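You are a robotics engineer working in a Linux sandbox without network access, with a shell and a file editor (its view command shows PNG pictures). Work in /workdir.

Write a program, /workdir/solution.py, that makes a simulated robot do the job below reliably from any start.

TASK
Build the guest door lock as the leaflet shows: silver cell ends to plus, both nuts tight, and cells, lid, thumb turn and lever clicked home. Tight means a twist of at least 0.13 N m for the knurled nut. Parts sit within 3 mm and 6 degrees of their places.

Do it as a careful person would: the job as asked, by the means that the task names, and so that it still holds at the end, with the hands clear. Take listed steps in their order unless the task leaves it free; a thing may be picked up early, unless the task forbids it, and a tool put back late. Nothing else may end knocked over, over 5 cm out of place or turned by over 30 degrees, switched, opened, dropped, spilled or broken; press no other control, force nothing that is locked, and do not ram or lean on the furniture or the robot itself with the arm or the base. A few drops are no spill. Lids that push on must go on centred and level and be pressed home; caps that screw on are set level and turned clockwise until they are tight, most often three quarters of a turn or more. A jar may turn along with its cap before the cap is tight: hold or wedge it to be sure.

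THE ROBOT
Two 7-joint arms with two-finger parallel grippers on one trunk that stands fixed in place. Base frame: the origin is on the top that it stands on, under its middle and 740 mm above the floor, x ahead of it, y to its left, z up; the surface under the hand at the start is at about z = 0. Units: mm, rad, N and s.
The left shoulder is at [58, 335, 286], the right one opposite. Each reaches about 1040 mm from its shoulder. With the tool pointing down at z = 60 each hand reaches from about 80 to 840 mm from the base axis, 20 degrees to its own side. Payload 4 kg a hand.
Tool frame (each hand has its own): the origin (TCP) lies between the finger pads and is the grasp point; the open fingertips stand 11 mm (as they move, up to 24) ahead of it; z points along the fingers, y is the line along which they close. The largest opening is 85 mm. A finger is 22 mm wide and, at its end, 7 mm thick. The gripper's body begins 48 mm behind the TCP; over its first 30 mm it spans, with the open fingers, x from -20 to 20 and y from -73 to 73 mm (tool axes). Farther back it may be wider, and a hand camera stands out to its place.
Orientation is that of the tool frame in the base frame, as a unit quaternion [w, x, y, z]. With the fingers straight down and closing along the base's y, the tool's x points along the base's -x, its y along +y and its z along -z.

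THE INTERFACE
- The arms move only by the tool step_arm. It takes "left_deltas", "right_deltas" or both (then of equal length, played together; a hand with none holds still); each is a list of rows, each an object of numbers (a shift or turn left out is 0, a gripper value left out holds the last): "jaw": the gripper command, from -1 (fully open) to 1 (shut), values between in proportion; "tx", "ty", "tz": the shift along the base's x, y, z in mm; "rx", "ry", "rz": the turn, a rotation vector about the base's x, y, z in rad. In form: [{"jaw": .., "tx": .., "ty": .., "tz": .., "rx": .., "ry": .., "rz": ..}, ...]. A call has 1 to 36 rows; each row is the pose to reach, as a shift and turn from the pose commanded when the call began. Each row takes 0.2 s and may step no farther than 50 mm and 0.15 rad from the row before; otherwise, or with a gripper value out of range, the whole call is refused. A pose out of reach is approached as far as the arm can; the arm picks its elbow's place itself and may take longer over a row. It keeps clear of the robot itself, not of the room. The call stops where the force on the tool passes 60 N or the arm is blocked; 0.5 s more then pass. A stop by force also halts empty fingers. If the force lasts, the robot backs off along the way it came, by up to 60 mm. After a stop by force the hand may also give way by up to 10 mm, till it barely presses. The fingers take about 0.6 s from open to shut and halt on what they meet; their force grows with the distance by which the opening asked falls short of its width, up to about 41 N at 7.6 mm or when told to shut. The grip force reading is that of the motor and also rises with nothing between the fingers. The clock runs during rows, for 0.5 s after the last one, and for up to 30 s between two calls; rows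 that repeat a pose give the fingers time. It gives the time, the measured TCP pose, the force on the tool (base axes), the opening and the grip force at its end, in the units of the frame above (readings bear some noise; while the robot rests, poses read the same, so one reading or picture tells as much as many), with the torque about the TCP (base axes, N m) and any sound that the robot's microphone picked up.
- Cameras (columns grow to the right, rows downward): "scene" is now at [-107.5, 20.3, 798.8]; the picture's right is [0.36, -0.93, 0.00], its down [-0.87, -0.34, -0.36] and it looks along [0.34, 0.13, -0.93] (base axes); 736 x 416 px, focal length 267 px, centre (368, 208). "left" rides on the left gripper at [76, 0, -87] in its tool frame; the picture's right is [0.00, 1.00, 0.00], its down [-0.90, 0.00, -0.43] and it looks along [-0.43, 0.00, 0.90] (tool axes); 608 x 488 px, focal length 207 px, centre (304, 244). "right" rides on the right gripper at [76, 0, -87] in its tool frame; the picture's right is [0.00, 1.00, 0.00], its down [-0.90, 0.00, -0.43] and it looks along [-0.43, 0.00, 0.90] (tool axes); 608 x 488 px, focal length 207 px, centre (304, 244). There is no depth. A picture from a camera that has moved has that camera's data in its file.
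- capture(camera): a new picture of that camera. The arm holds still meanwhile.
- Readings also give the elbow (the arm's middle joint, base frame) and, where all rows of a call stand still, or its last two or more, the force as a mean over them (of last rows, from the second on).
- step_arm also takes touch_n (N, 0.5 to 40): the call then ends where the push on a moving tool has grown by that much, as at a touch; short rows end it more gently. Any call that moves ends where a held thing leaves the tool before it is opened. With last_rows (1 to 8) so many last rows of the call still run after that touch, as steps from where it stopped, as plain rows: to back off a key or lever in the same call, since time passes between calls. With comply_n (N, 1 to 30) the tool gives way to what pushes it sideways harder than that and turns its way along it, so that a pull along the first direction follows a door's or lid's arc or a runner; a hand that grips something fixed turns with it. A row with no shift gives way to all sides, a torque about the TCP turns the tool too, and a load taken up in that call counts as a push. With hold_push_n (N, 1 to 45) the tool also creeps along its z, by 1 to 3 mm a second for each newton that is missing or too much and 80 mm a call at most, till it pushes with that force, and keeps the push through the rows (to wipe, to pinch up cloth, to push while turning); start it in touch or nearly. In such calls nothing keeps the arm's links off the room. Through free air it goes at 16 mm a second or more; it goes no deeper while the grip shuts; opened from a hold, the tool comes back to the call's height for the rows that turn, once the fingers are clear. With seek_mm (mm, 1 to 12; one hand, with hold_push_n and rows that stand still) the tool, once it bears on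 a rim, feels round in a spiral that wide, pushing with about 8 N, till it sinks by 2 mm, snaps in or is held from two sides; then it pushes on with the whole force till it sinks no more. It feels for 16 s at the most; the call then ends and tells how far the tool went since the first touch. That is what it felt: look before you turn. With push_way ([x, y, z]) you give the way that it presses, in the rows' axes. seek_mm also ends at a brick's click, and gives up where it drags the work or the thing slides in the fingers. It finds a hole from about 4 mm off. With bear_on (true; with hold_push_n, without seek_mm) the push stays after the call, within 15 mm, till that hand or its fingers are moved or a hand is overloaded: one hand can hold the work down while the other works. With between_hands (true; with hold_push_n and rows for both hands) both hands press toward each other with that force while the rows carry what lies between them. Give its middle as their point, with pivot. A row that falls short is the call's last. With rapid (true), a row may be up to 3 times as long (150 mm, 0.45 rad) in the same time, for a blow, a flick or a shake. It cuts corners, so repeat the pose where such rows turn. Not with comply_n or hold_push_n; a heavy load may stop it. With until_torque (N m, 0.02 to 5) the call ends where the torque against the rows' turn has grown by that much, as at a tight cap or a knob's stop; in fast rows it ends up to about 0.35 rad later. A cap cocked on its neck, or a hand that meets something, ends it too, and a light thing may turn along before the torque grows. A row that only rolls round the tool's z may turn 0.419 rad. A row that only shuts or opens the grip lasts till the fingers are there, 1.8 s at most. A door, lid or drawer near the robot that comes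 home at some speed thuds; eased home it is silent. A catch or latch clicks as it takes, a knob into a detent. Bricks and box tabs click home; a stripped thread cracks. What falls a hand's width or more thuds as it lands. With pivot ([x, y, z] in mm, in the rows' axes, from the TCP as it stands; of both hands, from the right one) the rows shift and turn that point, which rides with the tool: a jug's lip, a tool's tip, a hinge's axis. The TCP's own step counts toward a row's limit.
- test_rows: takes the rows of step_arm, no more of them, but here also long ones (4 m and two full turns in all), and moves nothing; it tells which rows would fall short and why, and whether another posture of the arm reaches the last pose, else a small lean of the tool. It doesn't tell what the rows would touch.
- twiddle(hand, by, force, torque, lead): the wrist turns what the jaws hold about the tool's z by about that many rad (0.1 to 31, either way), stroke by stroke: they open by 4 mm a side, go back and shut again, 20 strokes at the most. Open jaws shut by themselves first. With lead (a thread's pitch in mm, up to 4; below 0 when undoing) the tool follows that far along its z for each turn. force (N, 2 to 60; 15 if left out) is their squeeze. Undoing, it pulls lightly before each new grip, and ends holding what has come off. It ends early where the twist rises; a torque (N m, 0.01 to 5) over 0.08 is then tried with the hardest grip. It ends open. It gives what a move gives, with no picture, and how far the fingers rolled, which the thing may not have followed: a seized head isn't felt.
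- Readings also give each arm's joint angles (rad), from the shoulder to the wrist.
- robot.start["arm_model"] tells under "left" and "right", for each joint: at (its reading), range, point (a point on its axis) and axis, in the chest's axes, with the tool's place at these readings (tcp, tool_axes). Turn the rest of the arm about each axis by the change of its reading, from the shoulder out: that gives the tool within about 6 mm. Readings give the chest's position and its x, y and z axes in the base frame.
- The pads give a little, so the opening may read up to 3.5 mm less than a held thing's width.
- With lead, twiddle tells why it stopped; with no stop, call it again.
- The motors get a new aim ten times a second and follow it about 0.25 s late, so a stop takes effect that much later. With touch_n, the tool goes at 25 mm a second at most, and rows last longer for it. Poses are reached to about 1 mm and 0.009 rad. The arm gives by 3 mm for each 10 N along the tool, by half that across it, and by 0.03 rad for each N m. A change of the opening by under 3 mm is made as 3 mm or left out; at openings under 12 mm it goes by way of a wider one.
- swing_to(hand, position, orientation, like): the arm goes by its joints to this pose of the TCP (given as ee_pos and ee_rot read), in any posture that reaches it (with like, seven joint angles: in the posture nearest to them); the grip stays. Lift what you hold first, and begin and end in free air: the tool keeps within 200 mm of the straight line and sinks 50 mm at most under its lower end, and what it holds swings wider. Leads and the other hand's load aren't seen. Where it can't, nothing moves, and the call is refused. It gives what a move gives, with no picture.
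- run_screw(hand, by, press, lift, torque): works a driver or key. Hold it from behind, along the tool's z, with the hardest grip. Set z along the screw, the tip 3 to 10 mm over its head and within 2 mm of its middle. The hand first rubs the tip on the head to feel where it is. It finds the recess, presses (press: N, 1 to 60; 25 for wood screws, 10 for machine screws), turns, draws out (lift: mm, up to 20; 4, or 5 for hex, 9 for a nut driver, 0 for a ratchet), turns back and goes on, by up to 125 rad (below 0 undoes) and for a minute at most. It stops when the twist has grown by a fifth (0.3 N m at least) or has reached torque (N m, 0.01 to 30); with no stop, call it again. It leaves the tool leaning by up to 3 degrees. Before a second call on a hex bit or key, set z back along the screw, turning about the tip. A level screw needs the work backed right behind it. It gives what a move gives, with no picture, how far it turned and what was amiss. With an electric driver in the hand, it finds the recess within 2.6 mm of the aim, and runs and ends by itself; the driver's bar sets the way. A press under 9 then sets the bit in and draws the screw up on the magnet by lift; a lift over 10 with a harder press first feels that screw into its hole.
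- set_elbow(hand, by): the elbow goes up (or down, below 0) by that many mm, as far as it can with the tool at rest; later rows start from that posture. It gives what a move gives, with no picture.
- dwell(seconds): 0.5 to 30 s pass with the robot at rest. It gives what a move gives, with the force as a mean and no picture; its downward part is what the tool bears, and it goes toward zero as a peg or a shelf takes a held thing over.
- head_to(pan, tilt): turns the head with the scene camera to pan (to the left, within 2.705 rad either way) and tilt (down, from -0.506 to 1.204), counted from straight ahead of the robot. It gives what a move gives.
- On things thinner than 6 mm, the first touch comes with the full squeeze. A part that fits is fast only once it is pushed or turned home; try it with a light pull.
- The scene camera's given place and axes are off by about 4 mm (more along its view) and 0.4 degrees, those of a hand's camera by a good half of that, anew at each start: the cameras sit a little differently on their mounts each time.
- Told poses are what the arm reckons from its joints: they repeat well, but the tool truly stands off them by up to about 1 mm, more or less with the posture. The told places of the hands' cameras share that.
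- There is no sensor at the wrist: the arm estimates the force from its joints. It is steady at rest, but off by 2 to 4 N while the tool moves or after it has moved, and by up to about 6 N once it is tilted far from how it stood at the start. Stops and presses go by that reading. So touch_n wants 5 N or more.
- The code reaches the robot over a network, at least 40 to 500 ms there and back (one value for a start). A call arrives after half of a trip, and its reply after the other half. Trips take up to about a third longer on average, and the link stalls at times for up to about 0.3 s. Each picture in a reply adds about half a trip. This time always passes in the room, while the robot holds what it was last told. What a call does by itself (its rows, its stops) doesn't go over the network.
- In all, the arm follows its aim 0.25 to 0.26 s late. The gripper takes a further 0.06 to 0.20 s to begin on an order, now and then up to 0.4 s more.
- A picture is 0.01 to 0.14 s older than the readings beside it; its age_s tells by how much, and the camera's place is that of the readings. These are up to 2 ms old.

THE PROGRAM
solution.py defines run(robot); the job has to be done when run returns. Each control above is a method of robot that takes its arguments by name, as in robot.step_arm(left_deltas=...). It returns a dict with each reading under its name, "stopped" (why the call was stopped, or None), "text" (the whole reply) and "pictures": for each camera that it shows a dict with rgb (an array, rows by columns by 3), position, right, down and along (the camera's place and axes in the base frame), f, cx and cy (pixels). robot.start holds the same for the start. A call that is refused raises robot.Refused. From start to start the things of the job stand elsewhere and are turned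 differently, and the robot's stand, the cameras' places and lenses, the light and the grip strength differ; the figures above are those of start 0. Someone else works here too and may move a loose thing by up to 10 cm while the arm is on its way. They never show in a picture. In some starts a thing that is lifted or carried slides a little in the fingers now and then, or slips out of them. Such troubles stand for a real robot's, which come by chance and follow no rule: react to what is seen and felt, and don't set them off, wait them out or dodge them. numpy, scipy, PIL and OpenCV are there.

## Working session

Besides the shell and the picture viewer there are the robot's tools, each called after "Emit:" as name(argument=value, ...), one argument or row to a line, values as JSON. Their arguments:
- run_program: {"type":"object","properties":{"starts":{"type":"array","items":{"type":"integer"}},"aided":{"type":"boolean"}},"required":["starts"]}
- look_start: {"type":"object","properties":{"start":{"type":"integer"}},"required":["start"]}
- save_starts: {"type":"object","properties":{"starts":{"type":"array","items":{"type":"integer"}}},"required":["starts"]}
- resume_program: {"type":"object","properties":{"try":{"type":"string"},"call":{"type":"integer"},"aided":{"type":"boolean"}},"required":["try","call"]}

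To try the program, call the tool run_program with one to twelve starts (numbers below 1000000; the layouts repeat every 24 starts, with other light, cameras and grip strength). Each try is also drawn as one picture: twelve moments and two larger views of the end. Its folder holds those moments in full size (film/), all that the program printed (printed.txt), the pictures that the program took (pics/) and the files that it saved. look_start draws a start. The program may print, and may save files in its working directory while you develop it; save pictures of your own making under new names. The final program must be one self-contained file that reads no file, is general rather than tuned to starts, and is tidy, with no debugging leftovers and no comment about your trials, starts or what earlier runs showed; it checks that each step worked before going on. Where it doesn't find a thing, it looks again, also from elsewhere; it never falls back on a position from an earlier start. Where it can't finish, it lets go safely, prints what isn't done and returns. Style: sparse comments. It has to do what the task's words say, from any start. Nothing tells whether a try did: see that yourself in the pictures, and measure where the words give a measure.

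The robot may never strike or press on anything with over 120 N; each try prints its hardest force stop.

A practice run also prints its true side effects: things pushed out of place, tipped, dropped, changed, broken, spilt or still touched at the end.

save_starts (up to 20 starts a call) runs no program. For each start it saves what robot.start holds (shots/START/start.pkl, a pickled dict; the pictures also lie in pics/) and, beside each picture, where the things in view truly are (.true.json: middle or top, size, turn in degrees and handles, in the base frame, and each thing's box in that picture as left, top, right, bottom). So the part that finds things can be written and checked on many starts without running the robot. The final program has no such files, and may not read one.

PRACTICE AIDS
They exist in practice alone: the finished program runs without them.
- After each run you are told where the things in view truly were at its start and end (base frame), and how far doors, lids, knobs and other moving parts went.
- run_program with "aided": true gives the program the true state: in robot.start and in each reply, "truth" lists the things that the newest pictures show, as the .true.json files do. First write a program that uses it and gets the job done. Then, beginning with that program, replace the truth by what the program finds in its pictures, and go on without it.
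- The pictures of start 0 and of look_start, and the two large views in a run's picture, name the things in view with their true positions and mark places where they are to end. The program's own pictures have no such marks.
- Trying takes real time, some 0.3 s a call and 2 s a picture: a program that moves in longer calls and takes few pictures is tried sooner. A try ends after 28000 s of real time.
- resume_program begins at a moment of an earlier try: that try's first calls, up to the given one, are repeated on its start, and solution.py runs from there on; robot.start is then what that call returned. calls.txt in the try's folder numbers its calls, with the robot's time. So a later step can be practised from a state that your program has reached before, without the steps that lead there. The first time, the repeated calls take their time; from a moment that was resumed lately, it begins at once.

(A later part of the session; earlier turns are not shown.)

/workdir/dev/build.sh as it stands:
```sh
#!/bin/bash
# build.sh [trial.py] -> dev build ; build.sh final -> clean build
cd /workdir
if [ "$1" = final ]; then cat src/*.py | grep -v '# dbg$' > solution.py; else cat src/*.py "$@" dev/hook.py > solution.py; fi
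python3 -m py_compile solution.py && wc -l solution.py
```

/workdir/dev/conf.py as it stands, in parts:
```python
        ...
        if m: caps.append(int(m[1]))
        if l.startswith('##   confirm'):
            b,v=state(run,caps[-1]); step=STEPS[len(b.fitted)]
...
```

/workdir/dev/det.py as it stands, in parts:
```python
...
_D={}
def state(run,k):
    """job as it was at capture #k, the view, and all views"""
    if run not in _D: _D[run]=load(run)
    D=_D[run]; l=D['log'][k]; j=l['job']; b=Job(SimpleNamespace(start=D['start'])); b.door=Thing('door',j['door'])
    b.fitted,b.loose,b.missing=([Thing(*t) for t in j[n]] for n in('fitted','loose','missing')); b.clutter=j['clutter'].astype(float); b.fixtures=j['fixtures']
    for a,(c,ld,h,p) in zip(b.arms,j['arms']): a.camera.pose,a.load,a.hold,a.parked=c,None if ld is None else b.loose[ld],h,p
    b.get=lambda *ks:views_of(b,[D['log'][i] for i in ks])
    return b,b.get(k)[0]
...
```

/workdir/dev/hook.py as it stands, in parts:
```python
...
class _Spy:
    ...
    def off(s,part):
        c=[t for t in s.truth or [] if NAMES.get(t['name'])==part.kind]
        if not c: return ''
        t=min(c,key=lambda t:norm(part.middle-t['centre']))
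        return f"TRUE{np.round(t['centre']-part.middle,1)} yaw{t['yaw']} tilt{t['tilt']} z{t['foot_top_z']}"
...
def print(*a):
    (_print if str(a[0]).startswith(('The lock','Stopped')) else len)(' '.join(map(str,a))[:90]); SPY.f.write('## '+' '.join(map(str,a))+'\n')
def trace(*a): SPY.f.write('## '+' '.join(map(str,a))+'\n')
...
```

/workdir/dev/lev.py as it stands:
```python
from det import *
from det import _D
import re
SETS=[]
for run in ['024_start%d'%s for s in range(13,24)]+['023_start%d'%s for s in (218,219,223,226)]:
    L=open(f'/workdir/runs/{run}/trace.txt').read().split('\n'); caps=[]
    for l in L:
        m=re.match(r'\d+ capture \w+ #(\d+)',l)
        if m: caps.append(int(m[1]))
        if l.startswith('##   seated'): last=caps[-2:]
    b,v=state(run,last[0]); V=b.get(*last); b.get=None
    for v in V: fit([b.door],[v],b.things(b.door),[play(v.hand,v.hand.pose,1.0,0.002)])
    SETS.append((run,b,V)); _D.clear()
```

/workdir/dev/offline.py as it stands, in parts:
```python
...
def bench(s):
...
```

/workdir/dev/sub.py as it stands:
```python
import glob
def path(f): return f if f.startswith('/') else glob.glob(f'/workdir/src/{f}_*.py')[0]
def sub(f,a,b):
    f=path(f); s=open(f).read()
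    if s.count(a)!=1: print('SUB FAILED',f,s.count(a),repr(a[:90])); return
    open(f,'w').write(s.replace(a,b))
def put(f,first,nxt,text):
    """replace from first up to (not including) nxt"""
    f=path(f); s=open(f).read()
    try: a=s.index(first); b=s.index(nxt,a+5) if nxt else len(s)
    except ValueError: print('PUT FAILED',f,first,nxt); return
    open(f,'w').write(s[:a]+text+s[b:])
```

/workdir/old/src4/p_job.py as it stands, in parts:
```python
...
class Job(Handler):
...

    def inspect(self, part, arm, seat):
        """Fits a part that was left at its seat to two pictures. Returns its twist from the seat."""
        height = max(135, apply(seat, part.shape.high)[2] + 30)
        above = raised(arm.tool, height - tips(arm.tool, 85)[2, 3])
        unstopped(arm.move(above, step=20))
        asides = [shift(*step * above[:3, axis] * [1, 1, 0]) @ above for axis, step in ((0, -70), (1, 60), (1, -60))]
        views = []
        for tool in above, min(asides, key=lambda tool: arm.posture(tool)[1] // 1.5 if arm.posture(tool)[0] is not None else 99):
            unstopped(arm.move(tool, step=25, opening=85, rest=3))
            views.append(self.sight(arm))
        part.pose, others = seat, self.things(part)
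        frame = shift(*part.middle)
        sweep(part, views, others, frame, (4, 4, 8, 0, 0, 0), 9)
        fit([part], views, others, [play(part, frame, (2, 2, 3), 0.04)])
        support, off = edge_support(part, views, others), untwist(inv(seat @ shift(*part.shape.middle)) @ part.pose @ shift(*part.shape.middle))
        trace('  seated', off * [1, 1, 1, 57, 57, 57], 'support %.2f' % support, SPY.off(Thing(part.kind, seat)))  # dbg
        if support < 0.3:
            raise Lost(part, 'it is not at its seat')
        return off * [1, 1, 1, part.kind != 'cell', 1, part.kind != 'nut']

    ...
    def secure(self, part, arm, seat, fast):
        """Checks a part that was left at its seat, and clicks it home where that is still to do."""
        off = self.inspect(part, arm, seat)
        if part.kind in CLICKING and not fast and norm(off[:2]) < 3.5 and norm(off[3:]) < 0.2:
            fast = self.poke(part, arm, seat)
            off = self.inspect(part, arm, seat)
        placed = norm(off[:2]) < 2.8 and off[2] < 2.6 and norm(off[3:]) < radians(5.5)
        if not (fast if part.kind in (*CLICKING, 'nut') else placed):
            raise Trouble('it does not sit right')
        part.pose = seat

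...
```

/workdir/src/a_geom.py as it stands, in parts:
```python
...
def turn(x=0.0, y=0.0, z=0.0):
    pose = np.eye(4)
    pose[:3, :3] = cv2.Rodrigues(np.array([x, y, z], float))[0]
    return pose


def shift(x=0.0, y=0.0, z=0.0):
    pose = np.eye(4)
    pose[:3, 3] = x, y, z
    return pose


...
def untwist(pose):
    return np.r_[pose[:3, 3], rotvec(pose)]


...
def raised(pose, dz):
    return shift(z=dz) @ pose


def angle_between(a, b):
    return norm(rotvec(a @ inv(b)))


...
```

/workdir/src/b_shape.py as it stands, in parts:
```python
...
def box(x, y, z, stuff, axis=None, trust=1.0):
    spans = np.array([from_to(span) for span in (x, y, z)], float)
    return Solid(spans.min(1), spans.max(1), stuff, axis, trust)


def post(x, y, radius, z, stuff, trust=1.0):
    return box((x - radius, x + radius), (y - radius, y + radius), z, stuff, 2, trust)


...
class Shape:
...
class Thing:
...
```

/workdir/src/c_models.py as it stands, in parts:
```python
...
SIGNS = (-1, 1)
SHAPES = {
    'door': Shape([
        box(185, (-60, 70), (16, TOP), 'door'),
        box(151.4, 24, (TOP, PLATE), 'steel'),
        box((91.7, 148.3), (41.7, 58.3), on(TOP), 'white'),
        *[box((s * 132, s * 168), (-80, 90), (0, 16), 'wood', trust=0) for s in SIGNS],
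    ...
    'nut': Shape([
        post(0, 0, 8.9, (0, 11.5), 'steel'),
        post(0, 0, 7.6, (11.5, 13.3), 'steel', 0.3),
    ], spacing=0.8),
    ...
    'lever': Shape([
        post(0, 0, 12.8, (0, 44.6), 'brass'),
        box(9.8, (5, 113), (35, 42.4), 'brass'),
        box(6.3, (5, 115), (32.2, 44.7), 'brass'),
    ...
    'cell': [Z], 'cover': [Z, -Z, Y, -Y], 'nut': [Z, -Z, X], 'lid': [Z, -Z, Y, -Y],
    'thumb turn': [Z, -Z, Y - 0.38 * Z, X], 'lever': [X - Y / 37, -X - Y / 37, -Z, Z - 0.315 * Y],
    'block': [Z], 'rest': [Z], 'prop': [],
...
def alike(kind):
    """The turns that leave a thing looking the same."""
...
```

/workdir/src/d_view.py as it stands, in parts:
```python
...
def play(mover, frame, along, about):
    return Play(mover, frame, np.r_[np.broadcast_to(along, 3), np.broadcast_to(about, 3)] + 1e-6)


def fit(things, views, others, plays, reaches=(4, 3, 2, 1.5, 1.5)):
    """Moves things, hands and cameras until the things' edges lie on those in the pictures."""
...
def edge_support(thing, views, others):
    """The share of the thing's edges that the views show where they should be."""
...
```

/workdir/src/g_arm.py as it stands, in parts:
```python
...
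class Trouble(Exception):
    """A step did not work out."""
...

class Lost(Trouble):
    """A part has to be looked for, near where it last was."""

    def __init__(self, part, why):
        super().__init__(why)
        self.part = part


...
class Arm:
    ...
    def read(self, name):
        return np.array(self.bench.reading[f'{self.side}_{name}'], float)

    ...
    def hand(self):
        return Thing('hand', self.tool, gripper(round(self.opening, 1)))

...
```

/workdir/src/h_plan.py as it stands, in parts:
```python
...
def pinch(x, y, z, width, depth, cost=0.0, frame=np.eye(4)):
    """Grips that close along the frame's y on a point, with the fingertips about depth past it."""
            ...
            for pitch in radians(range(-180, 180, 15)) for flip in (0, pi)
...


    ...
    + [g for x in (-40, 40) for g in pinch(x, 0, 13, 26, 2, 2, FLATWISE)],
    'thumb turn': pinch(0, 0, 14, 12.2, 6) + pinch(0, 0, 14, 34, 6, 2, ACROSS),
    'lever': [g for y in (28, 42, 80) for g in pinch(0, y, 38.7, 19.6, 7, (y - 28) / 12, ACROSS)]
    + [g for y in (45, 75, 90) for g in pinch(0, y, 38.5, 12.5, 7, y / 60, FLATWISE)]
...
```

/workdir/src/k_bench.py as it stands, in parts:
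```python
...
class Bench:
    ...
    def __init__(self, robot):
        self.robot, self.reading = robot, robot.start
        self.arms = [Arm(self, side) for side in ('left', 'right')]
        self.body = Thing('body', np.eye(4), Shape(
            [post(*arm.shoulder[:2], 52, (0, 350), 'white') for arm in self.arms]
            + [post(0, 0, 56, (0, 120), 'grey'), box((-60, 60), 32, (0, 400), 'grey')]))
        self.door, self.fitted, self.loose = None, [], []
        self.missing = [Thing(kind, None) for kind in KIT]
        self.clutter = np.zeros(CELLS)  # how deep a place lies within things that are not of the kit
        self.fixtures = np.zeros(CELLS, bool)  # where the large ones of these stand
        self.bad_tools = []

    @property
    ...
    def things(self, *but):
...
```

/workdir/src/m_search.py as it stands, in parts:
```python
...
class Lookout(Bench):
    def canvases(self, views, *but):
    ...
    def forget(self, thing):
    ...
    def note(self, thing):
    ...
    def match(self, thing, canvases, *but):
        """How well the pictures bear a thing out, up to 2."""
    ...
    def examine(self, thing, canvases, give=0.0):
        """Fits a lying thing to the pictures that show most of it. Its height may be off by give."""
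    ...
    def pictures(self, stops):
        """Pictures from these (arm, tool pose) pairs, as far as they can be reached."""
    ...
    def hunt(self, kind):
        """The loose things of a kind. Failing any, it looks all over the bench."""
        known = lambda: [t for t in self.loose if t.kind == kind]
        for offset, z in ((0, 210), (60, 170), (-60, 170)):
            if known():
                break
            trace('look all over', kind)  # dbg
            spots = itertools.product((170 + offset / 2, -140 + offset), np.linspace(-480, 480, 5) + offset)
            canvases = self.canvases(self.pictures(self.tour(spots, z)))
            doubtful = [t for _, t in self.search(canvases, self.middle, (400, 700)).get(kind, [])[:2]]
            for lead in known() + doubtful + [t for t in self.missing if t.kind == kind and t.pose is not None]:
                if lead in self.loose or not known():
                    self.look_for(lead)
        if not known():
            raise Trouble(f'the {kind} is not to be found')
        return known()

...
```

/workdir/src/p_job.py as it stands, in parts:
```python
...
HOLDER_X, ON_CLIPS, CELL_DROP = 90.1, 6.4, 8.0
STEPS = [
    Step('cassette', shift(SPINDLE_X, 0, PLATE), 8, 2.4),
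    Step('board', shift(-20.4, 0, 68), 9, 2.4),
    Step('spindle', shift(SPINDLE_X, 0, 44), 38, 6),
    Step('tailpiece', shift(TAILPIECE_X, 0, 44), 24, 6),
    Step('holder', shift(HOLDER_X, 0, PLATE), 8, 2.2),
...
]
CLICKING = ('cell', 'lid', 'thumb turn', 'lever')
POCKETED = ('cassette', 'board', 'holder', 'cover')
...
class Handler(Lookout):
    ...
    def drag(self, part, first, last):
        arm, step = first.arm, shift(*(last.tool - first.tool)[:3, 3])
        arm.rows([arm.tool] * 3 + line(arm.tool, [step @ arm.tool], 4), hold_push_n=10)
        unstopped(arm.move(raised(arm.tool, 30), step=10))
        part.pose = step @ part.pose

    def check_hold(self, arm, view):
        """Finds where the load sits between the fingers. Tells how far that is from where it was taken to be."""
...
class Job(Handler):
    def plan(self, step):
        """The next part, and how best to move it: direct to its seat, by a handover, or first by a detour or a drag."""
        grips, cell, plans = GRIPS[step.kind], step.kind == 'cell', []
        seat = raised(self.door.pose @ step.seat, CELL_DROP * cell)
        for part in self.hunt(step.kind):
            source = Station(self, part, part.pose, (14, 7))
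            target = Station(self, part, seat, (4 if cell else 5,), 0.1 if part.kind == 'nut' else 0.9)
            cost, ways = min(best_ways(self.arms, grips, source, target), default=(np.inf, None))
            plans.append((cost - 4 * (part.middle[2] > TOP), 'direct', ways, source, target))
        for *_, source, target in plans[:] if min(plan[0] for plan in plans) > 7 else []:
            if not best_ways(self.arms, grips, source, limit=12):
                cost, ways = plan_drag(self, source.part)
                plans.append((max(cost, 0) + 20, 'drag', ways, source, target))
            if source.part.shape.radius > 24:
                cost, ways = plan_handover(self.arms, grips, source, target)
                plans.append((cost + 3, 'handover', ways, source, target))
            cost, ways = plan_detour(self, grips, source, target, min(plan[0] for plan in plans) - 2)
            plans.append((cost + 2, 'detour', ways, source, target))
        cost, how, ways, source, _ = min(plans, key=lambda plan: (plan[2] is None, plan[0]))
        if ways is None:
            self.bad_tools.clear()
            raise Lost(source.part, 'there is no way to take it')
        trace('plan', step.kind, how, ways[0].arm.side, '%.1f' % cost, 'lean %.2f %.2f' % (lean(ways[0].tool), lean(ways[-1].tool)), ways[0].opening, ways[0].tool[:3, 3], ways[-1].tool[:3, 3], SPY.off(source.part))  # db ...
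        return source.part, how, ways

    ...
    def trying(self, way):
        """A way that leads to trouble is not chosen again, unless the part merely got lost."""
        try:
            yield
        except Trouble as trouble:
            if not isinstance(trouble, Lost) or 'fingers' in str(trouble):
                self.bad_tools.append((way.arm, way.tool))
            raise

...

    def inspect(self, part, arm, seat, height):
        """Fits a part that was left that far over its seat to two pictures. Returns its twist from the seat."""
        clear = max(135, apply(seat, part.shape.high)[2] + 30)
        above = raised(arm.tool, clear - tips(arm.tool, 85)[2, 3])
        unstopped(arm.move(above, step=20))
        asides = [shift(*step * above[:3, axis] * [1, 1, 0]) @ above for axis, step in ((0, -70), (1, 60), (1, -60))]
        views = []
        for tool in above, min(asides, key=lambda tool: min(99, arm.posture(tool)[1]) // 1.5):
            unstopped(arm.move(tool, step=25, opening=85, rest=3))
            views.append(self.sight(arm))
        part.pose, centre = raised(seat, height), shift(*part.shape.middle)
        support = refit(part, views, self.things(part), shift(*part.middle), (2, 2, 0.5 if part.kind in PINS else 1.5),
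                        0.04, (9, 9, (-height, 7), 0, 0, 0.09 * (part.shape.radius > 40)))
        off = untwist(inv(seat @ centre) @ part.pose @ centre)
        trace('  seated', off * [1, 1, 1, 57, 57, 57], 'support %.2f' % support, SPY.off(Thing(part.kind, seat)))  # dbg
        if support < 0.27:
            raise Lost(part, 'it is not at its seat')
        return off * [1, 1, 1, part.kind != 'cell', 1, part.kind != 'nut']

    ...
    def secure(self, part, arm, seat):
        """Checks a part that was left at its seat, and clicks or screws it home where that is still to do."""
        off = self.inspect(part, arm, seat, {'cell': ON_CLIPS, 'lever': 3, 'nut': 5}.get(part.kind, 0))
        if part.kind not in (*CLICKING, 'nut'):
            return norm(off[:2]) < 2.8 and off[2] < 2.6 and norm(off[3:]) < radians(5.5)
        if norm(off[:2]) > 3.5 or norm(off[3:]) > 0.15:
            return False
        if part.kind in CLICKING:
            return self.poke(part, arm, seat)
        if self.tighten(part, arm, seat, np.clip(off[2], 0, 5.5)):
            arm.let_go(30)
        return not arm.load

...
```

View /tmp/m.png

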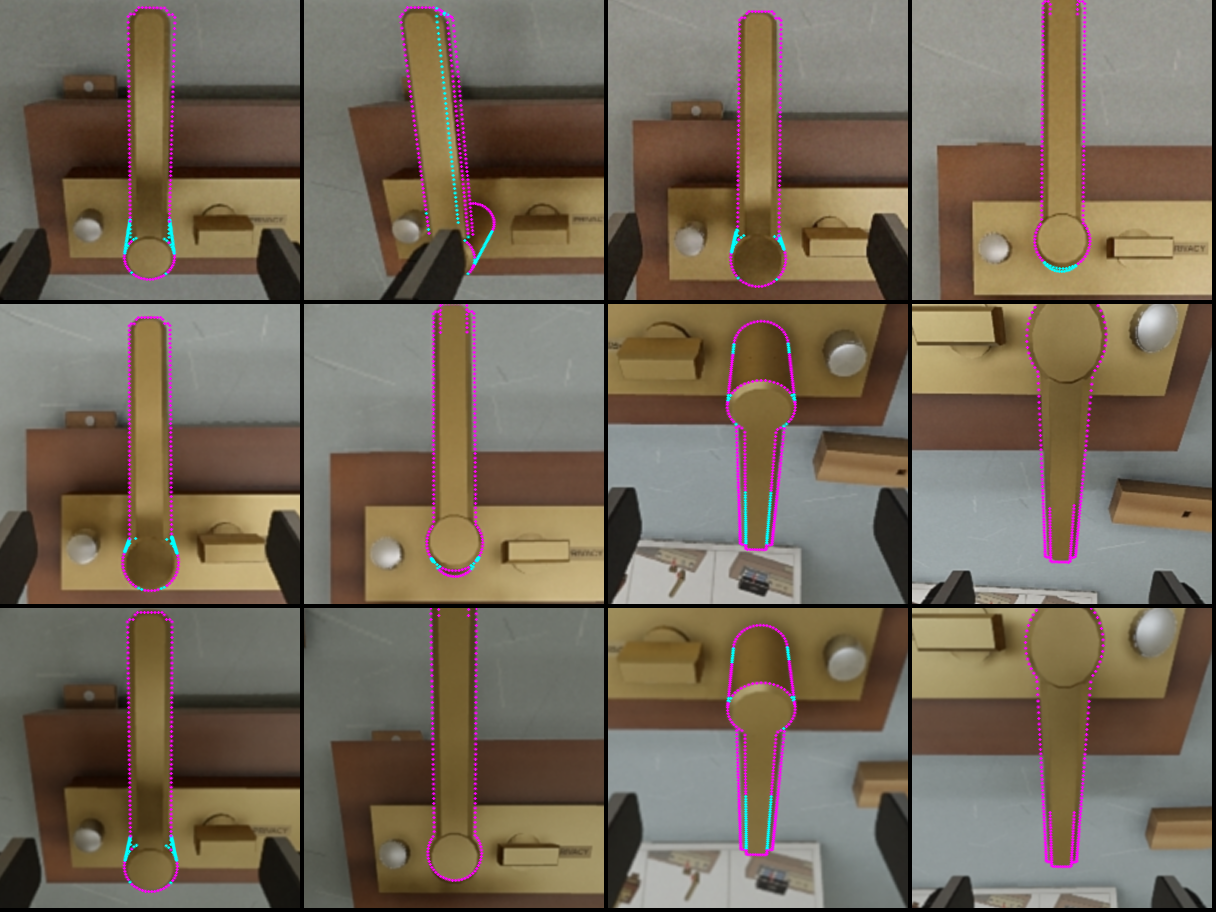

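```bash
cd /workdir/dev; export OMP_NUM_THREADS=1; ./p <<'EOF'
from lev import *
from det import _D
LY=[]
for run,ks in (('024_start16',(83,84,85,86)),('024_start17',(67,68,69)),('024_start18',(66,)),('024_start23',(68,69)),('024_start22',(71,)),('024_start13',(71,))):
    b,v=state(run,ks[-1]); V=b.get(*ks); b.get=None; _D.clear()
    p=[t for t in b.loose+b.missing if t.kind=='lever'][0]
    if p in b.loose: b.forget(p)
    b.examine(p,b.canvases(V)); LY.append((b,V,p.pose))
def trial(w=9.8,lo=35,hi=42.4,w2=6.3,lo2=32.2,top=44.7,r=12.8,L=113,L2=115,ch=0,rt=11.5):
    S=[post(0,0,r,(0,top-.1-ch),'brass'),box(w,(5,L),(lo,hi),'brass'),box(w2,(5,L2),(lo2,top),'brass')]+[post(0,0,rt,(top-ch-.1,top),'brass',.3)]*(ch>0)
    SHAPES['lever']=Shape(S); A=[]
    for run,b,V in SETS[:12]:
        seat=b.door.pose@STEPS[-1].seat; part=Thing('lever',seat@shift(z=16)@turn(x=-.06)@shift(z=-14)); o=[t for t in b.things() if t.kind!='lever']
        fit([part],V,o,[play(part,shift(*part.middle),(2,2,1.5),.04)]); off=untwist(inv(seat)@part.pose); A.append([edge_support(part,V,o),off[1],off[2],off[3]*57])
    B=[]
    for b,V,pose in LY:
        part=Thing('lever',pose); fit([part],V,b.things(),[play(part,shift(*part.middle),(2,2,.3),(0,0,.04))]); B.append(edge_support(part,V,b.things()))
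    return np.mean(A,0),np.std(A,0)[1:],round(np.mean(B),2)
for k in ({},dict(w=9.2),dict(w=8.8),dict(w=9,lo=35.5,hi=41.5),dict(w=9,lo=35.5,hi=41.5,w2=5.8),dict(w=9,lo=35.5,hi=41.5,w2=5.8,top=44),dict(w=9,lo=35,hi=41,w2=6,top=44,lo2=32,ch=1.5),dict(w=9,lo=35,hi=41,w2=6,top=44,lo2=32,ch=1.5,r=13,L=112,L2=114),dict(w=9,lo=35,hi=41,w2=6,top=44,lo2=32,ch=1.5,r=12.5,L=113,L2=115)):
    print(k,*trial(**k),flush=True)
EOF
```

```text
{} [ 0.46 -0.55  0.48 -4.22] [0.86 1.39 2.09] 0.64
{'w': 9.2} [ 0.7  -0.52  0.78 -4.13] [0.43 0.44 0.55] 0.63
{'w': 8.8} [ 0.67 -0.73  1.69 -3.77] [0.53 0.88 1.02] 0.63
{'w': 9, 'lo': 35.5, 'hi': 41.5} [ 0.7  -0.4   1.13 -3.74] [0.44 0.47 0.63] 0.61
{'w': 9, 'lo': 35.5, 'hi': 41.5, 'w2': 5.8} [ 0.67 -0.31  1.32 -3.47] [0.42 0.58 0.69] 0.59
{'w': 9, 'lo': 35.5, 'hi': 41.5, 'w2': 5.8, 'top': 44} [ 0.71 -0.5   1.89 -4.02] [0.37 0.35 0.51] 0.52
{'w': 9, 'lo': 35, 'hi': 41, 'w2': 6, 'top': 44, 'lo2': 32, 'ch': 1.5} [ 0.7  -0.97  3.37 -4.71] [0.34 0.45 0.61] 0.54
{'w': 9, 'lo': 35, 'hi': 41, 'w2': 6, 'top': 44, 'lo2': 32, 'ch': 1.5, 'r': 13, 'L': 112, 'L2': 114} [ 0.71 -0.41  3.01 -4.28] [0.22 0.29 0.26] 0.54
{'w': 9, 'lo': 35, 'hi': 41, 'w2': 6, 'top': 44, 'lo2': 32, 'ch': 1.5, 'r': 12.5, 'L': 113, 'L2': 115} [ 0.69 -1.2   3.62 -4.75] [0.36 0.97 0.84] 0.53
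```

```bash
cd /workdir; python3 - <<'EOF'
import glob,re,collections,numpy as np
D=collections.defaultdict(list); H=collections.defaultdict(list)
for f in glob.glob('runs/02[34]_start*/trace.txt'):
    for l in open(f):
        if l.startswith('## plan'): k=l.split()[2]
        if l.startswith('##   seated'): D[k].append(float(l.split('support')[1].split()[0]))
        if l.startswith('##   in hand'): H[k].append(max(map(float,re.findall(r'\] \[([\d.]+), ([\d.]+)\]',l)[0])))
for k in H: print(k,len(D[k]),sorted(D[k])[:6],np.median(D[k]),'| in hand',len(H[k]),sorted(H[k])[:6],np.median(H[k]))
EOF
```

```text
cassette 24 [0.62, 0.64, 0.64, 0.64, 0.65, 0.66] 0.69 | in hand 24 [0.52, 0.53, 0.54, 0.57, 0.6, 0.6] 0.625
board 23 [0.68, 0.69, 0.69, 0.69, 0.7, 0.72] 0.79 | in hand 24 [0.47, 0.5, 0.5, 0.56, 0.56, 0.58] 0.61
spindle 23 [0.37, 0.45, 0.47, 0.5, 0.5, 0.5] 0.56 | in hand 23 [0.52, 0.55, 0.56, 0.61, 0.61, 0.61] 0.66
tailpiece 23 [0.45, 0.46, 0.55, 0.56, 0.56, 0.56] 0.61 | in hand 23 [0.59, 0.6, 0.63, 0.64, 0.66, 0.67] 0.72
holder 23 [0.33, 0.4, 0.41, 0.45, 0.47, 0.48] 0.57 | in hand 24 [0.35, 0.42, 0.44, 0.44, 0.47, 0.47] 0.515
cell 89 [0.61, 0.62, 0.63, 0.63, 0.63, 0.67] 0.78 | in hand 114 [0.47, 0.47, 0.49, 0.53, 0.53, 0.56] 0.65
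cover 21 [0.76, 0.78, 0.81, 0.82, 0.84, 0.85] 0.89 | in hand 23 [0.38, 0.45, 0.52, 0.55, 0.55, 0.56] 0.67
nut 1 [0.66] 0.66 | in hand 41 [0.36, 0.37, 0.38, 0.42, 0.45, 0.46] 0.6
lid 4 [0.51, 0.56, 0.64, 0.73] 0.6000000000000001 | in hand 19 [0.51, 0.51, 0.52, 0.56, 0.58, 0.59] 0.67
thumb 12 [0.35, 0.48, 0.5, 0.55, 0.57, 0.58] 0.585 | in hand 19 [0.35, 0.36, 0.37, 0.38, 0.44, 0.45] 0.5
lever 15 [0.26, 0.3, 0.35, 0.36, 0.36, 0.38] 0.4 | in hand 42 [0.54, 0.54, 0.55, 0.56, 0.57, 0.59] 0.64
```

```bash
cd /workdir/dev; export OMP_NUM_THREADS=1; python3 - <<'EOF'
from sub import *
sub('c','''        post(0, 0, 12.8, (0, 44.6), 'brass'),
        box(9.8, (5, 113)''','''        post(0, 0, 12.9, (0, 44.6), 'brass'),
        box(9.2, (5, 113)''')
sub('c',"[X - Y / 37, -X - Y / 37,","[X - Y / 31, -X - Y / 31,")
sub('h',"pinch(0, y, 38.7, 19.6, 7,","pinch(0, y, 38.7, 18.4, 7,")
sub('p',"""CLICKING = (""","""# How parts sit on their seats before they are clicked or screwed home.
NOT_HOME = {'cell': shift(z=ON_CLIPS), 'nut': shift(z=5), 'lever': shift(z=1) @ turn(x=-0.07)}
CLICKING = (""")
sub('p','''    def inspect(self, part, arm, seat, height):
        """Fits a part that was left that far over its seat to two pictures. Returns its twist from the seat."""''','''    def inspect(self, part, arm, seat):
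        """Fits a part that was left at its seat to two pictures. Returns its twist from the seat."""''')
sub('p',"        part.pose, centre = raised(seat, height), shift(*part.shape.middle)\n","        part.pose, centre = seat @ NOT_HOME.get(part.kind, np.eye(4)), shift(*part.shape.middle)\n")
sub('p',"(9, 9, (-height, 7), 0, 0,","(9, 9, ((seat - part.pose)[2, 3], 7), 0, 0,")
sub('p',"self.inspect(part, arm, seat, {'cell': ON_CLIPS, 'lever': 3, 'nut': 5}.get(part.kind, 0))","self.inspect(part, arm, seat)")
EOF
cat > tune.py <<'EOF'
from det import *
from det import _D
import re
kind=sys.argv[1].replace('_',' ')
SETS=[];HELD=[];LIE=[]
for run in ['024_start%d'%s for s in range(13,24)]+['023_start%d'%s for s in (216,217,219,220,226,227)]:
    L=open(f'/workdir/runs/{run}/trace.txt').read().split('\n'); caps=[]; k=''
    for l in L:
        m=re.match(r'\d+ capture \w+ #(\d+)',l)
        if m: caps.append(int(m[1]))
        if l.startswith('## plan'): k=l[8:]
        if not k.startswith(kind): continue
        if l.startswith('##   seated'):
            b,v=state(run,caps[-2]); V=b.get(*caps[-2:]); b.get=None
            for v in V: fit([b.door],[v],b.things(b.door),[play(v.hand,v.hand.pose,1.0,0.002)])
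            p=min([t for t in b.loose if t.kind==kind],key=lambda t:norm(t.pose[:2,3]-v.hand.pose[:2,3]))
            seat=b.door.pose@STEPS[len(b.fitted)].seat; seat=min([seat@a for a in alike(kind)],key=lambda s:angle_between(s,p.pose))
            SETS.append((b.things(p),V,seat@NOT_HOME.get(kind,np.eye(4))))
        if l.startswith('##   confirm'):
            b,v=state(run,caps[-1]); b.get=None; p=min([t for t in b.loose if t.kind==kind],key=lambda t:norm(t.pose[:2,3]-v.hand.pose[:2,3]))
            LIE.append((b.things(p),[v],p.pose))
        if l.startswith('##   in hand'):
            b,v=state(run,caps[-1]); b.get=None; fit([b.door],[v],b.things(b.door),[play(v.hand,v.hand.pose,1.0,0.002)]); b.check_hold(v.arm,v); p=v.arm.load
            HELD.append((b.things(p),[v],p.pose))
    _D.clear()
def score(shape):
    out=[]
    for G,sig in ((SETS,((1,1,.5),.01)),(HELD,((1,1,.6),.01)),(LIE,((2,2,.2),(0,0,.05)))):
        A=[]
        for o,V,pose in G[:12]:
            p=Thing(kind,pose,shape); fit([p],V,o,[play(p,shift(*p.middle),*sig)],(3,2)); A.append(edge_support(p,V,o))
        out.append(np.mean(A or [0]))
    return np.array(out)
def tune(make,P,step=.5,rounds=2):
    best=score(make(**P)); print(best,flush=True)
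    for r in range(rounds):
        for k in P:
            for s in (step,-step):
                n=0
                while n<3:
                    Q={**P,k:round(P[k]+s,2)}; sc=score(make(**Q))
                    if sc.sum()<best.sum()+.012: break
                    P,best=Q,sc; n+=1
                if n: break
        print(best,P,flush=True); step*=.6
if kind=='holder':
    tune(lambda w,L,t,he,hs,hm,hr,wr,ti,fl:Shape([box((2.5-L,2.5+L),w,(0,fl),'black'),*[box((2.5+s*(L-t),2.5+s*L),w,(fl,he),'black') for s in SIGNS],*[box((2.5-L+t,2.5+L-t),(s*(w-ti),s*w),(fl,hs),'black') for s in SIGNS],box((1.5,3.5),w-ti,(fl,hm),'black',trust=.5),box((2.5-L+t,2.5+L-t),wr,(fl,hr),'black',trust=.5),box((-58.5,2.5-L),6,(0,6.5),'red')]),dict(w=22,L=56,t=1.8,he=13.6,hs=11.4,hm=13.4,hr=10.2,wr=3,ti=2.2,fl=2.4))
if kind=='thumb turn':
    tune(lambda r,h,L,w,z,L2,w2,top:Shape([post(0,0,r,(0,h),'brass'),box(L,w,(h,z),'brass'),box(L2,w2,(z,top),'brass',trust=.3)]),dict(r=11.8,h=6,L=17,w=6.1,z=20.8,L2=15.8,w2=4.8,top=22),.4)
if kind=='nut':
    tune(lambda r,h,r2,top:Shape([post(0,0,r,(0,h),'steel'),post(0,0,r2,(h,top),'steel',.3)],spacing=.8),dict(r=8.9,h=11.5,r2=7.6,top=13.3),.4)
EOF
python3 tune.py holder > /tmp/t1.txt & (python3 tune.py thumb_turn; python3 tune.py nut) > /tmp/t2.txt; wait; cat /tmp/t1.txt /tmp/t2.txt
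```

```text
  in hand [ 0.02  0.01  0.01 -0.01 -0.26 -0.15] [0.51, 0.52] 
  in hand [-0.06 -0.04 -0.17 -0.24  0.08  0.04] [0.64, 0.64] 
  in hand [-0.17  0.06  0.64 -0.23  0.55 -0.12] [0.57, 0.57] 
  in hand [ 0.35 -0.12  0.02  0.2   0.31 -0.02] [0.46, 0.47] 
  in hand [-0.61 -0.09  1.21 -0.    0.27  0.28] [0.29, 0.35] 
  in hand [-1.01 -0.14  0.7   0.12 -0.28  0.27] [0.48, 0.51] 
  in hand [-0.18  0.01  0.01 -0.1  -0.47 -0.31] [0.58, 0.54] 
  in hand [-0.11 -0.   -0.32 -0.19  0.12  0.19] [0.65, 0.65] 
  in hand [-0.99  0.03  1.31  0.16 -0.43  0.05] [0.57, 0.58] 
  in hand [-0.21  0.07  0.62  0.01  0.02  0.22] [0.37, 0.44] 
  in hand [-1.32 -0.06  0.63  0.13 -0.36  0.18] [0.43, 0.48] 
  in hand [ 0.65 -0.05  0.06  0.03 -0.05  0.11] [0.37, 0.45] 
  in hand [-0.03  0.03  0.   -0.2   0.13  0.09] [0.52, 0.52] 
  in hand [-0.14  0.01 -0.24 -0.02  0.1  -0.25] [0.35, 0.4] 
  in hand [-0.17 -0.03  0.12 -0.09  0.41 -0.15] [0.46, 0.47] 
  in hand [-0.   -0.13 -0.59  0.23  0.47  0.14] [0.56, 0.56] 
  in hand [ 0.16 -0.    0.91 -0.08  0.43 -0.17] [0.54, 0.55] 
[0.55 0.5  0.61]
[0.57 0.5  0.63] {'w': 22, 'L': 55.5, 't': 1.8, 'he': 13.6, 'hs': 11.4, 'hm': 13.4, 'hr': 10.2, 'wr': 3, 'ti': 2.2, 'fl': 2.4}
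[0.57 0.5  0.63] {'w': 22, 'L': 55.5, 't': 1.8, 'he': 13.6, 'hs': 11.4, 'hm': 13.4, 'hr': 10.2, 'wr': 3, 'ti': 2.2, 'fl': 2.4}
  in hand [-0.27 -0.26 -0.34 -0.17 -0.03 -0.11] [0.44, 0.5] 
  in hand [  0.34   0.     4.5    0.31 -23.02  -0.37] [0.39, 0.57] 
  in hand [-0.12 -0.01  0.01  0.17 -0.01 -0.32] [0.35, 0.36] 
  in hand [ 0.08 -0.    0.06 -0.01 -0.07  0.02] [0.54, 0.67] 
  in hand [-0.56 -0.1  -0.1  -0.07  0.   -0.06] [0.46, 0.55] 
  in hand [-0.07 -0.04 -0.    0.   -0.05 -0.01] [0.54, 0.64] 
  in hand [ 0.23  0.24 -0.16  0.08 -0.02  0.13] [0.31, 0.37] 
  in hand [-0.14 -0.28 -0.28 -0.06 -0.03 -0.16] [0.47, 0.57] 
  in hand [ 0.17  0.11  0.07  0.04 -0.02  0.04] [0.41, 0.53] 
  in hand [ 0.15 -0.01  0.19 -0.   -0.04 -0.01] [0.57, 0.71] 
  in hand [ 0.23 -0.28 -0.14 -0.14 -0.03 -0.08] [0.38, 0.44] 
  in hand [ 0.03 -0.34 -0.17 -0.11 -0.02 -0.15] [0.33, 0.35] 
  in hand [ 0.17  0.31 -0.29  0.13 -0.04  0.11] [0.44, 0.5] 
  in hand [ 0.22 -0.14  0.02  0.04 -0.01 -0.1 ] [0.38, 0.45] 
  in hand [ 0.21 -0.01 -0.   -0.03 -0.03  0.04] [0.48, 0.44] 
  in hand [-0.28  0.16 -0.11  0.09 -0.01  0.02] [0.43, 0.48] 
  in hand [ 0.02  0.19 -0.4   0.12 -0.06  0.08] [0.53, 0.57] 
[0.55 0.47 0.66]
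[0.55 0.49 0.67] {'r': 11.8, 'h': 5.6, 'L': 17, 'w': 6.1, 'z': 20.8, 'L2': 15.8, 'w2': 4.8, 'top': 22}
[0.55 0.49 0.67] {'r': 11.8, 'h': 5.6, 'L': 17, 'w': 6.1, 'z': 20.8, 'L2': 15.8, 'w2': 4.8, 'top': 22}
  in hand [-1.22  0.05 -0.12 -0.01 -0.02 -0.  ] [0.36, 0.36] 
  in hand [-0.53 -0.01  0.38 -0.   -0.03  0.  ] [0.65, 0.65] 
  in hand [-0.61  0.23 -0.16 -0.03 -0.01 -0.01] [0.56, 0.6] 
  in hand [-0.8  -0.01  0.08 -0.02 -0.02  0.  ] [0.68, 0.68] 
  in hand [-0.08  0.13 -0.08 -0.04 -0.   -0.  ] [0.59, 0.63] 
  in hand [-0.68 -0.11 -0.48  0.01 -0.    0.  ] [0.53, 0.54] 
  in hand [-0.63 -0.08  0.3   0.03 -0.03  0.  ] [0.63, 0.63] 
  in hand [-1.03  0.1   0.31 -0.02 -0.04 -0.  ] [0.71, 0.71] 
  in hand [-0.32  0.1   0.17  0.01 -0.01 -0.  ] [0.4, 0.45] 
  in hand [-0.54 -0.29 -0.03  0.05 -0.01  0.04] [0.36, 0.37] 
  in hand [-0.67  0.18  0.1   0.   -0.02 -0.  ] [0.51, 0.55] 
  in hand [-0.44 -0.06  0.1   0.01 -0.02  0.  ] [0.47, 0.48] 
  in hand [-0.81  0.07  0.01 -0.01 -0.03 -0.  ] [0.73, 0.73] 
  in hand [-0.35  0.01  0.2  -0.01 -0.02 -0.  ] [0.62, 0.62] 
  in hand [-0.26  0.01  0.11 -0.   -0.    0.  ] [0.56, 0.56] 
  in hand [-0.28  0.06 -0.04 -0.01 -0.01 -0.  ] [0.54, 0.57] 
  in hand [-0.55 -0.06  0.19  0.   -0.02  0.  ] [0.53, 0.51] 
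  in hand [-0.72  0.02 -0.05 -0.   -0.02 -0.01] [0.74, 0.74] 
  in hand [-0.33  0.02  0.12  0.01 -0.01 -0.  ] [0.38, 0.46] 
  in hand [-0.85 -0.17  0.27  0.   -0.03  0.03] [0.57, 0.58] 
  in hand [-0.69  0.03  0.02 -0.01 -0.01 -0.  ] [0.59, 0.61] 
  in hand [-0.43  0.09  0.06  0.01 -0.02 -0.  ] [0.57, 0.58] 
  in hand [-0.46  0.1   0.07  0.   -0.01 -0.  ] [0.37, 0.38] 
  in hand [-0.79 -0.08 -0.15 -0.01 -0.02  0.  ] [0.64, 0.64] 
  in hand [-0.56  0.09 -0.24 -0.02  0.   -0.  ] [0.63, 0.63] 
  in hand [-0.56 -0.17 -0.34  0.09 -0.    0.01] [0.55, 0.51] 
  in hand [-0.89  0.    0.36 -0.02 -0.04 -0.  ] [0.69, 0.69] 
  in hand [-1.5  -0.01  0.26 -0.01 -0.04  0.  ] [0.58, 0.59] 
  in hand [-0.44 -0.22 -0.39  0.03  0.01  0.  ] [0.38, 0.42] 
  in hand [-0.55  0.04 -0.11 -0.01  0.   -0.  ] [0.62, 0.62] 
  in hand [-0.79  0.01  0.22 -0.   -0.02 -0.  ] [0.72, 0.72] 
  in hand [-0.04  0.03  0.08  0.    0.    0.  ] [0.62, 0.62] 
  in hand [-0.84 -0.05  0.01  0.05 -0.02  0.01] [0.68, 0.68] 
[0.   0.55 0.53]
[0.   0.61 0.56] {'r': 8.5, 'h': 12.3, 'r2': 7.6, 'top': 13.3}
[0.   0.61 0.56] {'r': 8.5, 'h': 12.3, 'r2': 7.6, 'top': 13.3}
```

```bash
cd /workdir/dev; export OMP_NUM_THREADS=1; python3 - <<'EOF'
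from sub import *
sub('c',"""        post(0, 0, 8.9, (0, 11.5), 'steel'),
        post(0, 0, 7.6, (11.5, 13.3), 'steel', 0.3),""","""        post(0, 0, 8.6, (0, 12.1), 'steel'),
        post(0, 0, 7.6, (12.1, 13.3), 'steel', 0.3),""")
sub('p',"off[2] < 2.6 and","off[2] < 3 and")
sub('p',"max(cost, 0) + 20, 'drag'","max(cost, 0) + 20 + 15 * self.drags, 'drag'")
sub('p',"        part.pose = step @ part.pose\n","        part.pose = step @ part.pose\n        self.drags += 1\n")
sub('p',"""        self.bad_tools.clear()
        lost = None
""","""        self.bad_tools, self.drags, lost = [], 0, None
""")
sub('k',"        self.bad_tools = []\n","        self.bad_tools, self.drags = [], 0\n")
sub('g','''class Lost(Trouble):''','''class Gone(Trouble):
    """A part is nowhere on the bench."""


class Lost(Trouble):''')
sub('m',"raise Trouble(f'the {kind} is not to be found')","raise Gone(f'the {kind} is not to be found')")
sub('p',"""            except Trouble as trouble:
                print(f'{step.kind}: {trouble}')""","""            except Gone:
                raise
            except Trouble as trouble:
                print(f'{step.kind}: {trouble}')""")
EOF
./p <<'EOF'
from det import *
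import time
for run,k,n in (('024_start12',17,0),('024_start14',17,0),('024_start16',81,14)):
    b,v=state(run,k); t=time.time()
    p,how,w=b.plan(STEPS[n]); print(how,time.time()-t)
EOF
cd ..; dev/build.sh
```

```text
look all over cassette
2190 solution.py
Traceback (most recent call last):
  File "/workdir/src/g_arm.py", line 171, in call
    reply = self.bench.reading = getattr(self.bench.robot, name)(**args)
                                 ~~~~~~~^^^^^^^^^^^^^^^^^^^^^^^^
AttributeError: 'types.SimpleNamespace' object has no attribute 'step_arm'

During handling of the above exception, another exception occurred:

Traceback (most recent call last):
  File "/workdir/dev/_snip23589.py", line 6, in <module>
    p,how,w=b.plan(STEPS[n]); print(how,time.time()-t)
            ~~~~~~^^^^^^^^^^
  File "/workdir/src/p_job.py", line 149, in plan
    for part in self.hunt(step.kind):
                ~~~~~~~~~^^^^^^^^^^^
  File "/workdir/src/m_search.py", line 290, in hunt
    canvases = self.canvases(self.pictures(self.tour(spots, z)))
                             ~~~~~~~~~~~~~^^^^^^^^^^^^^^^^^^^^^
  File "/workdir/src/m_search.py", line 233, in pictures
    views.append(self.look_from(arm, tool))
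                 ~~~~~~~~~~~~~~^^^^^^^^^^^
  File "/workdir/src/k_bench.py", line 143, in look_from
    self.go_over(arm, tool)
    ~~~~~~~~~~~~^^^^^^^^^^^
  File "/workdir/src/k_bench.py", line 93, in go_over
    arm.rise()
    ~~~~~~~~^^
  File "/workdir/src/g_arm.py", line 269, in rise
    unstopped(self.move(aloft(self.tool)))
              ~~~~~~~~~^^^^^^^^^^^^^^^^^^
  File "/workdir/src/g_arm.py", line 198, in move
    return self.rows(line(self.tool, goals, step) + [goals[-1]] * rest, opening, **options)
           ~~~~~~~~~^^^^^^^^^^^^^^^^^^^^^^^^^^^^^^^^^^^^^^^^^^^^^^^^^^^^^^^^^^^^^^^^^^^^^^^
  File "/workdir/src/g_arm.py", line 193, in rows
    stopped = self.call('step_arm', **{self.side + '_deltas': rows}, **options)
  File "/workdir/src/g_arm.py", line 172, in call
    except self.bench.robot.Refused as refusal:
           ^^^^^^^^^^^^^^^^^^^^^^^^
AttributeError: 'types.SimpleNamespace' object has no attribute 'Refused'
```

```bash
cd /workdir/dev; export OMP_NUM_THREADS=1; ./p <<'EOF'
from det import *
import time
for run,k,n in (('024_start12',17,0),('024_start14',17,0),('024_start16',81,14)):
    b,v=state(run,k); t=time.time()
    for m in [m for m in b.missing if m.pose is not None]: b.note(m)
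    p,how,w=b.plan(STEPS[n]); print(how,time.time()-t)
EOF
```

```text
plan cassette drag right 20.0 lean 0.00 0.00 0 [316.79 260.7   38.29] [308.62 304.95  38.29] 
drag 7.436522960662842
plan cassette drag left 20.0 lean 0.00 0.00 0 [284.63 -89.97  38.2 ] [304.06 -49.38  38.2 ] 
drag 11.984137058258057
plan lever detour right 38.3 lean 0.03 0.00 19.5 [414.08 -60.11  31.44] [161.57 -51.7   33.28] 
detour 15.473955392837524
```

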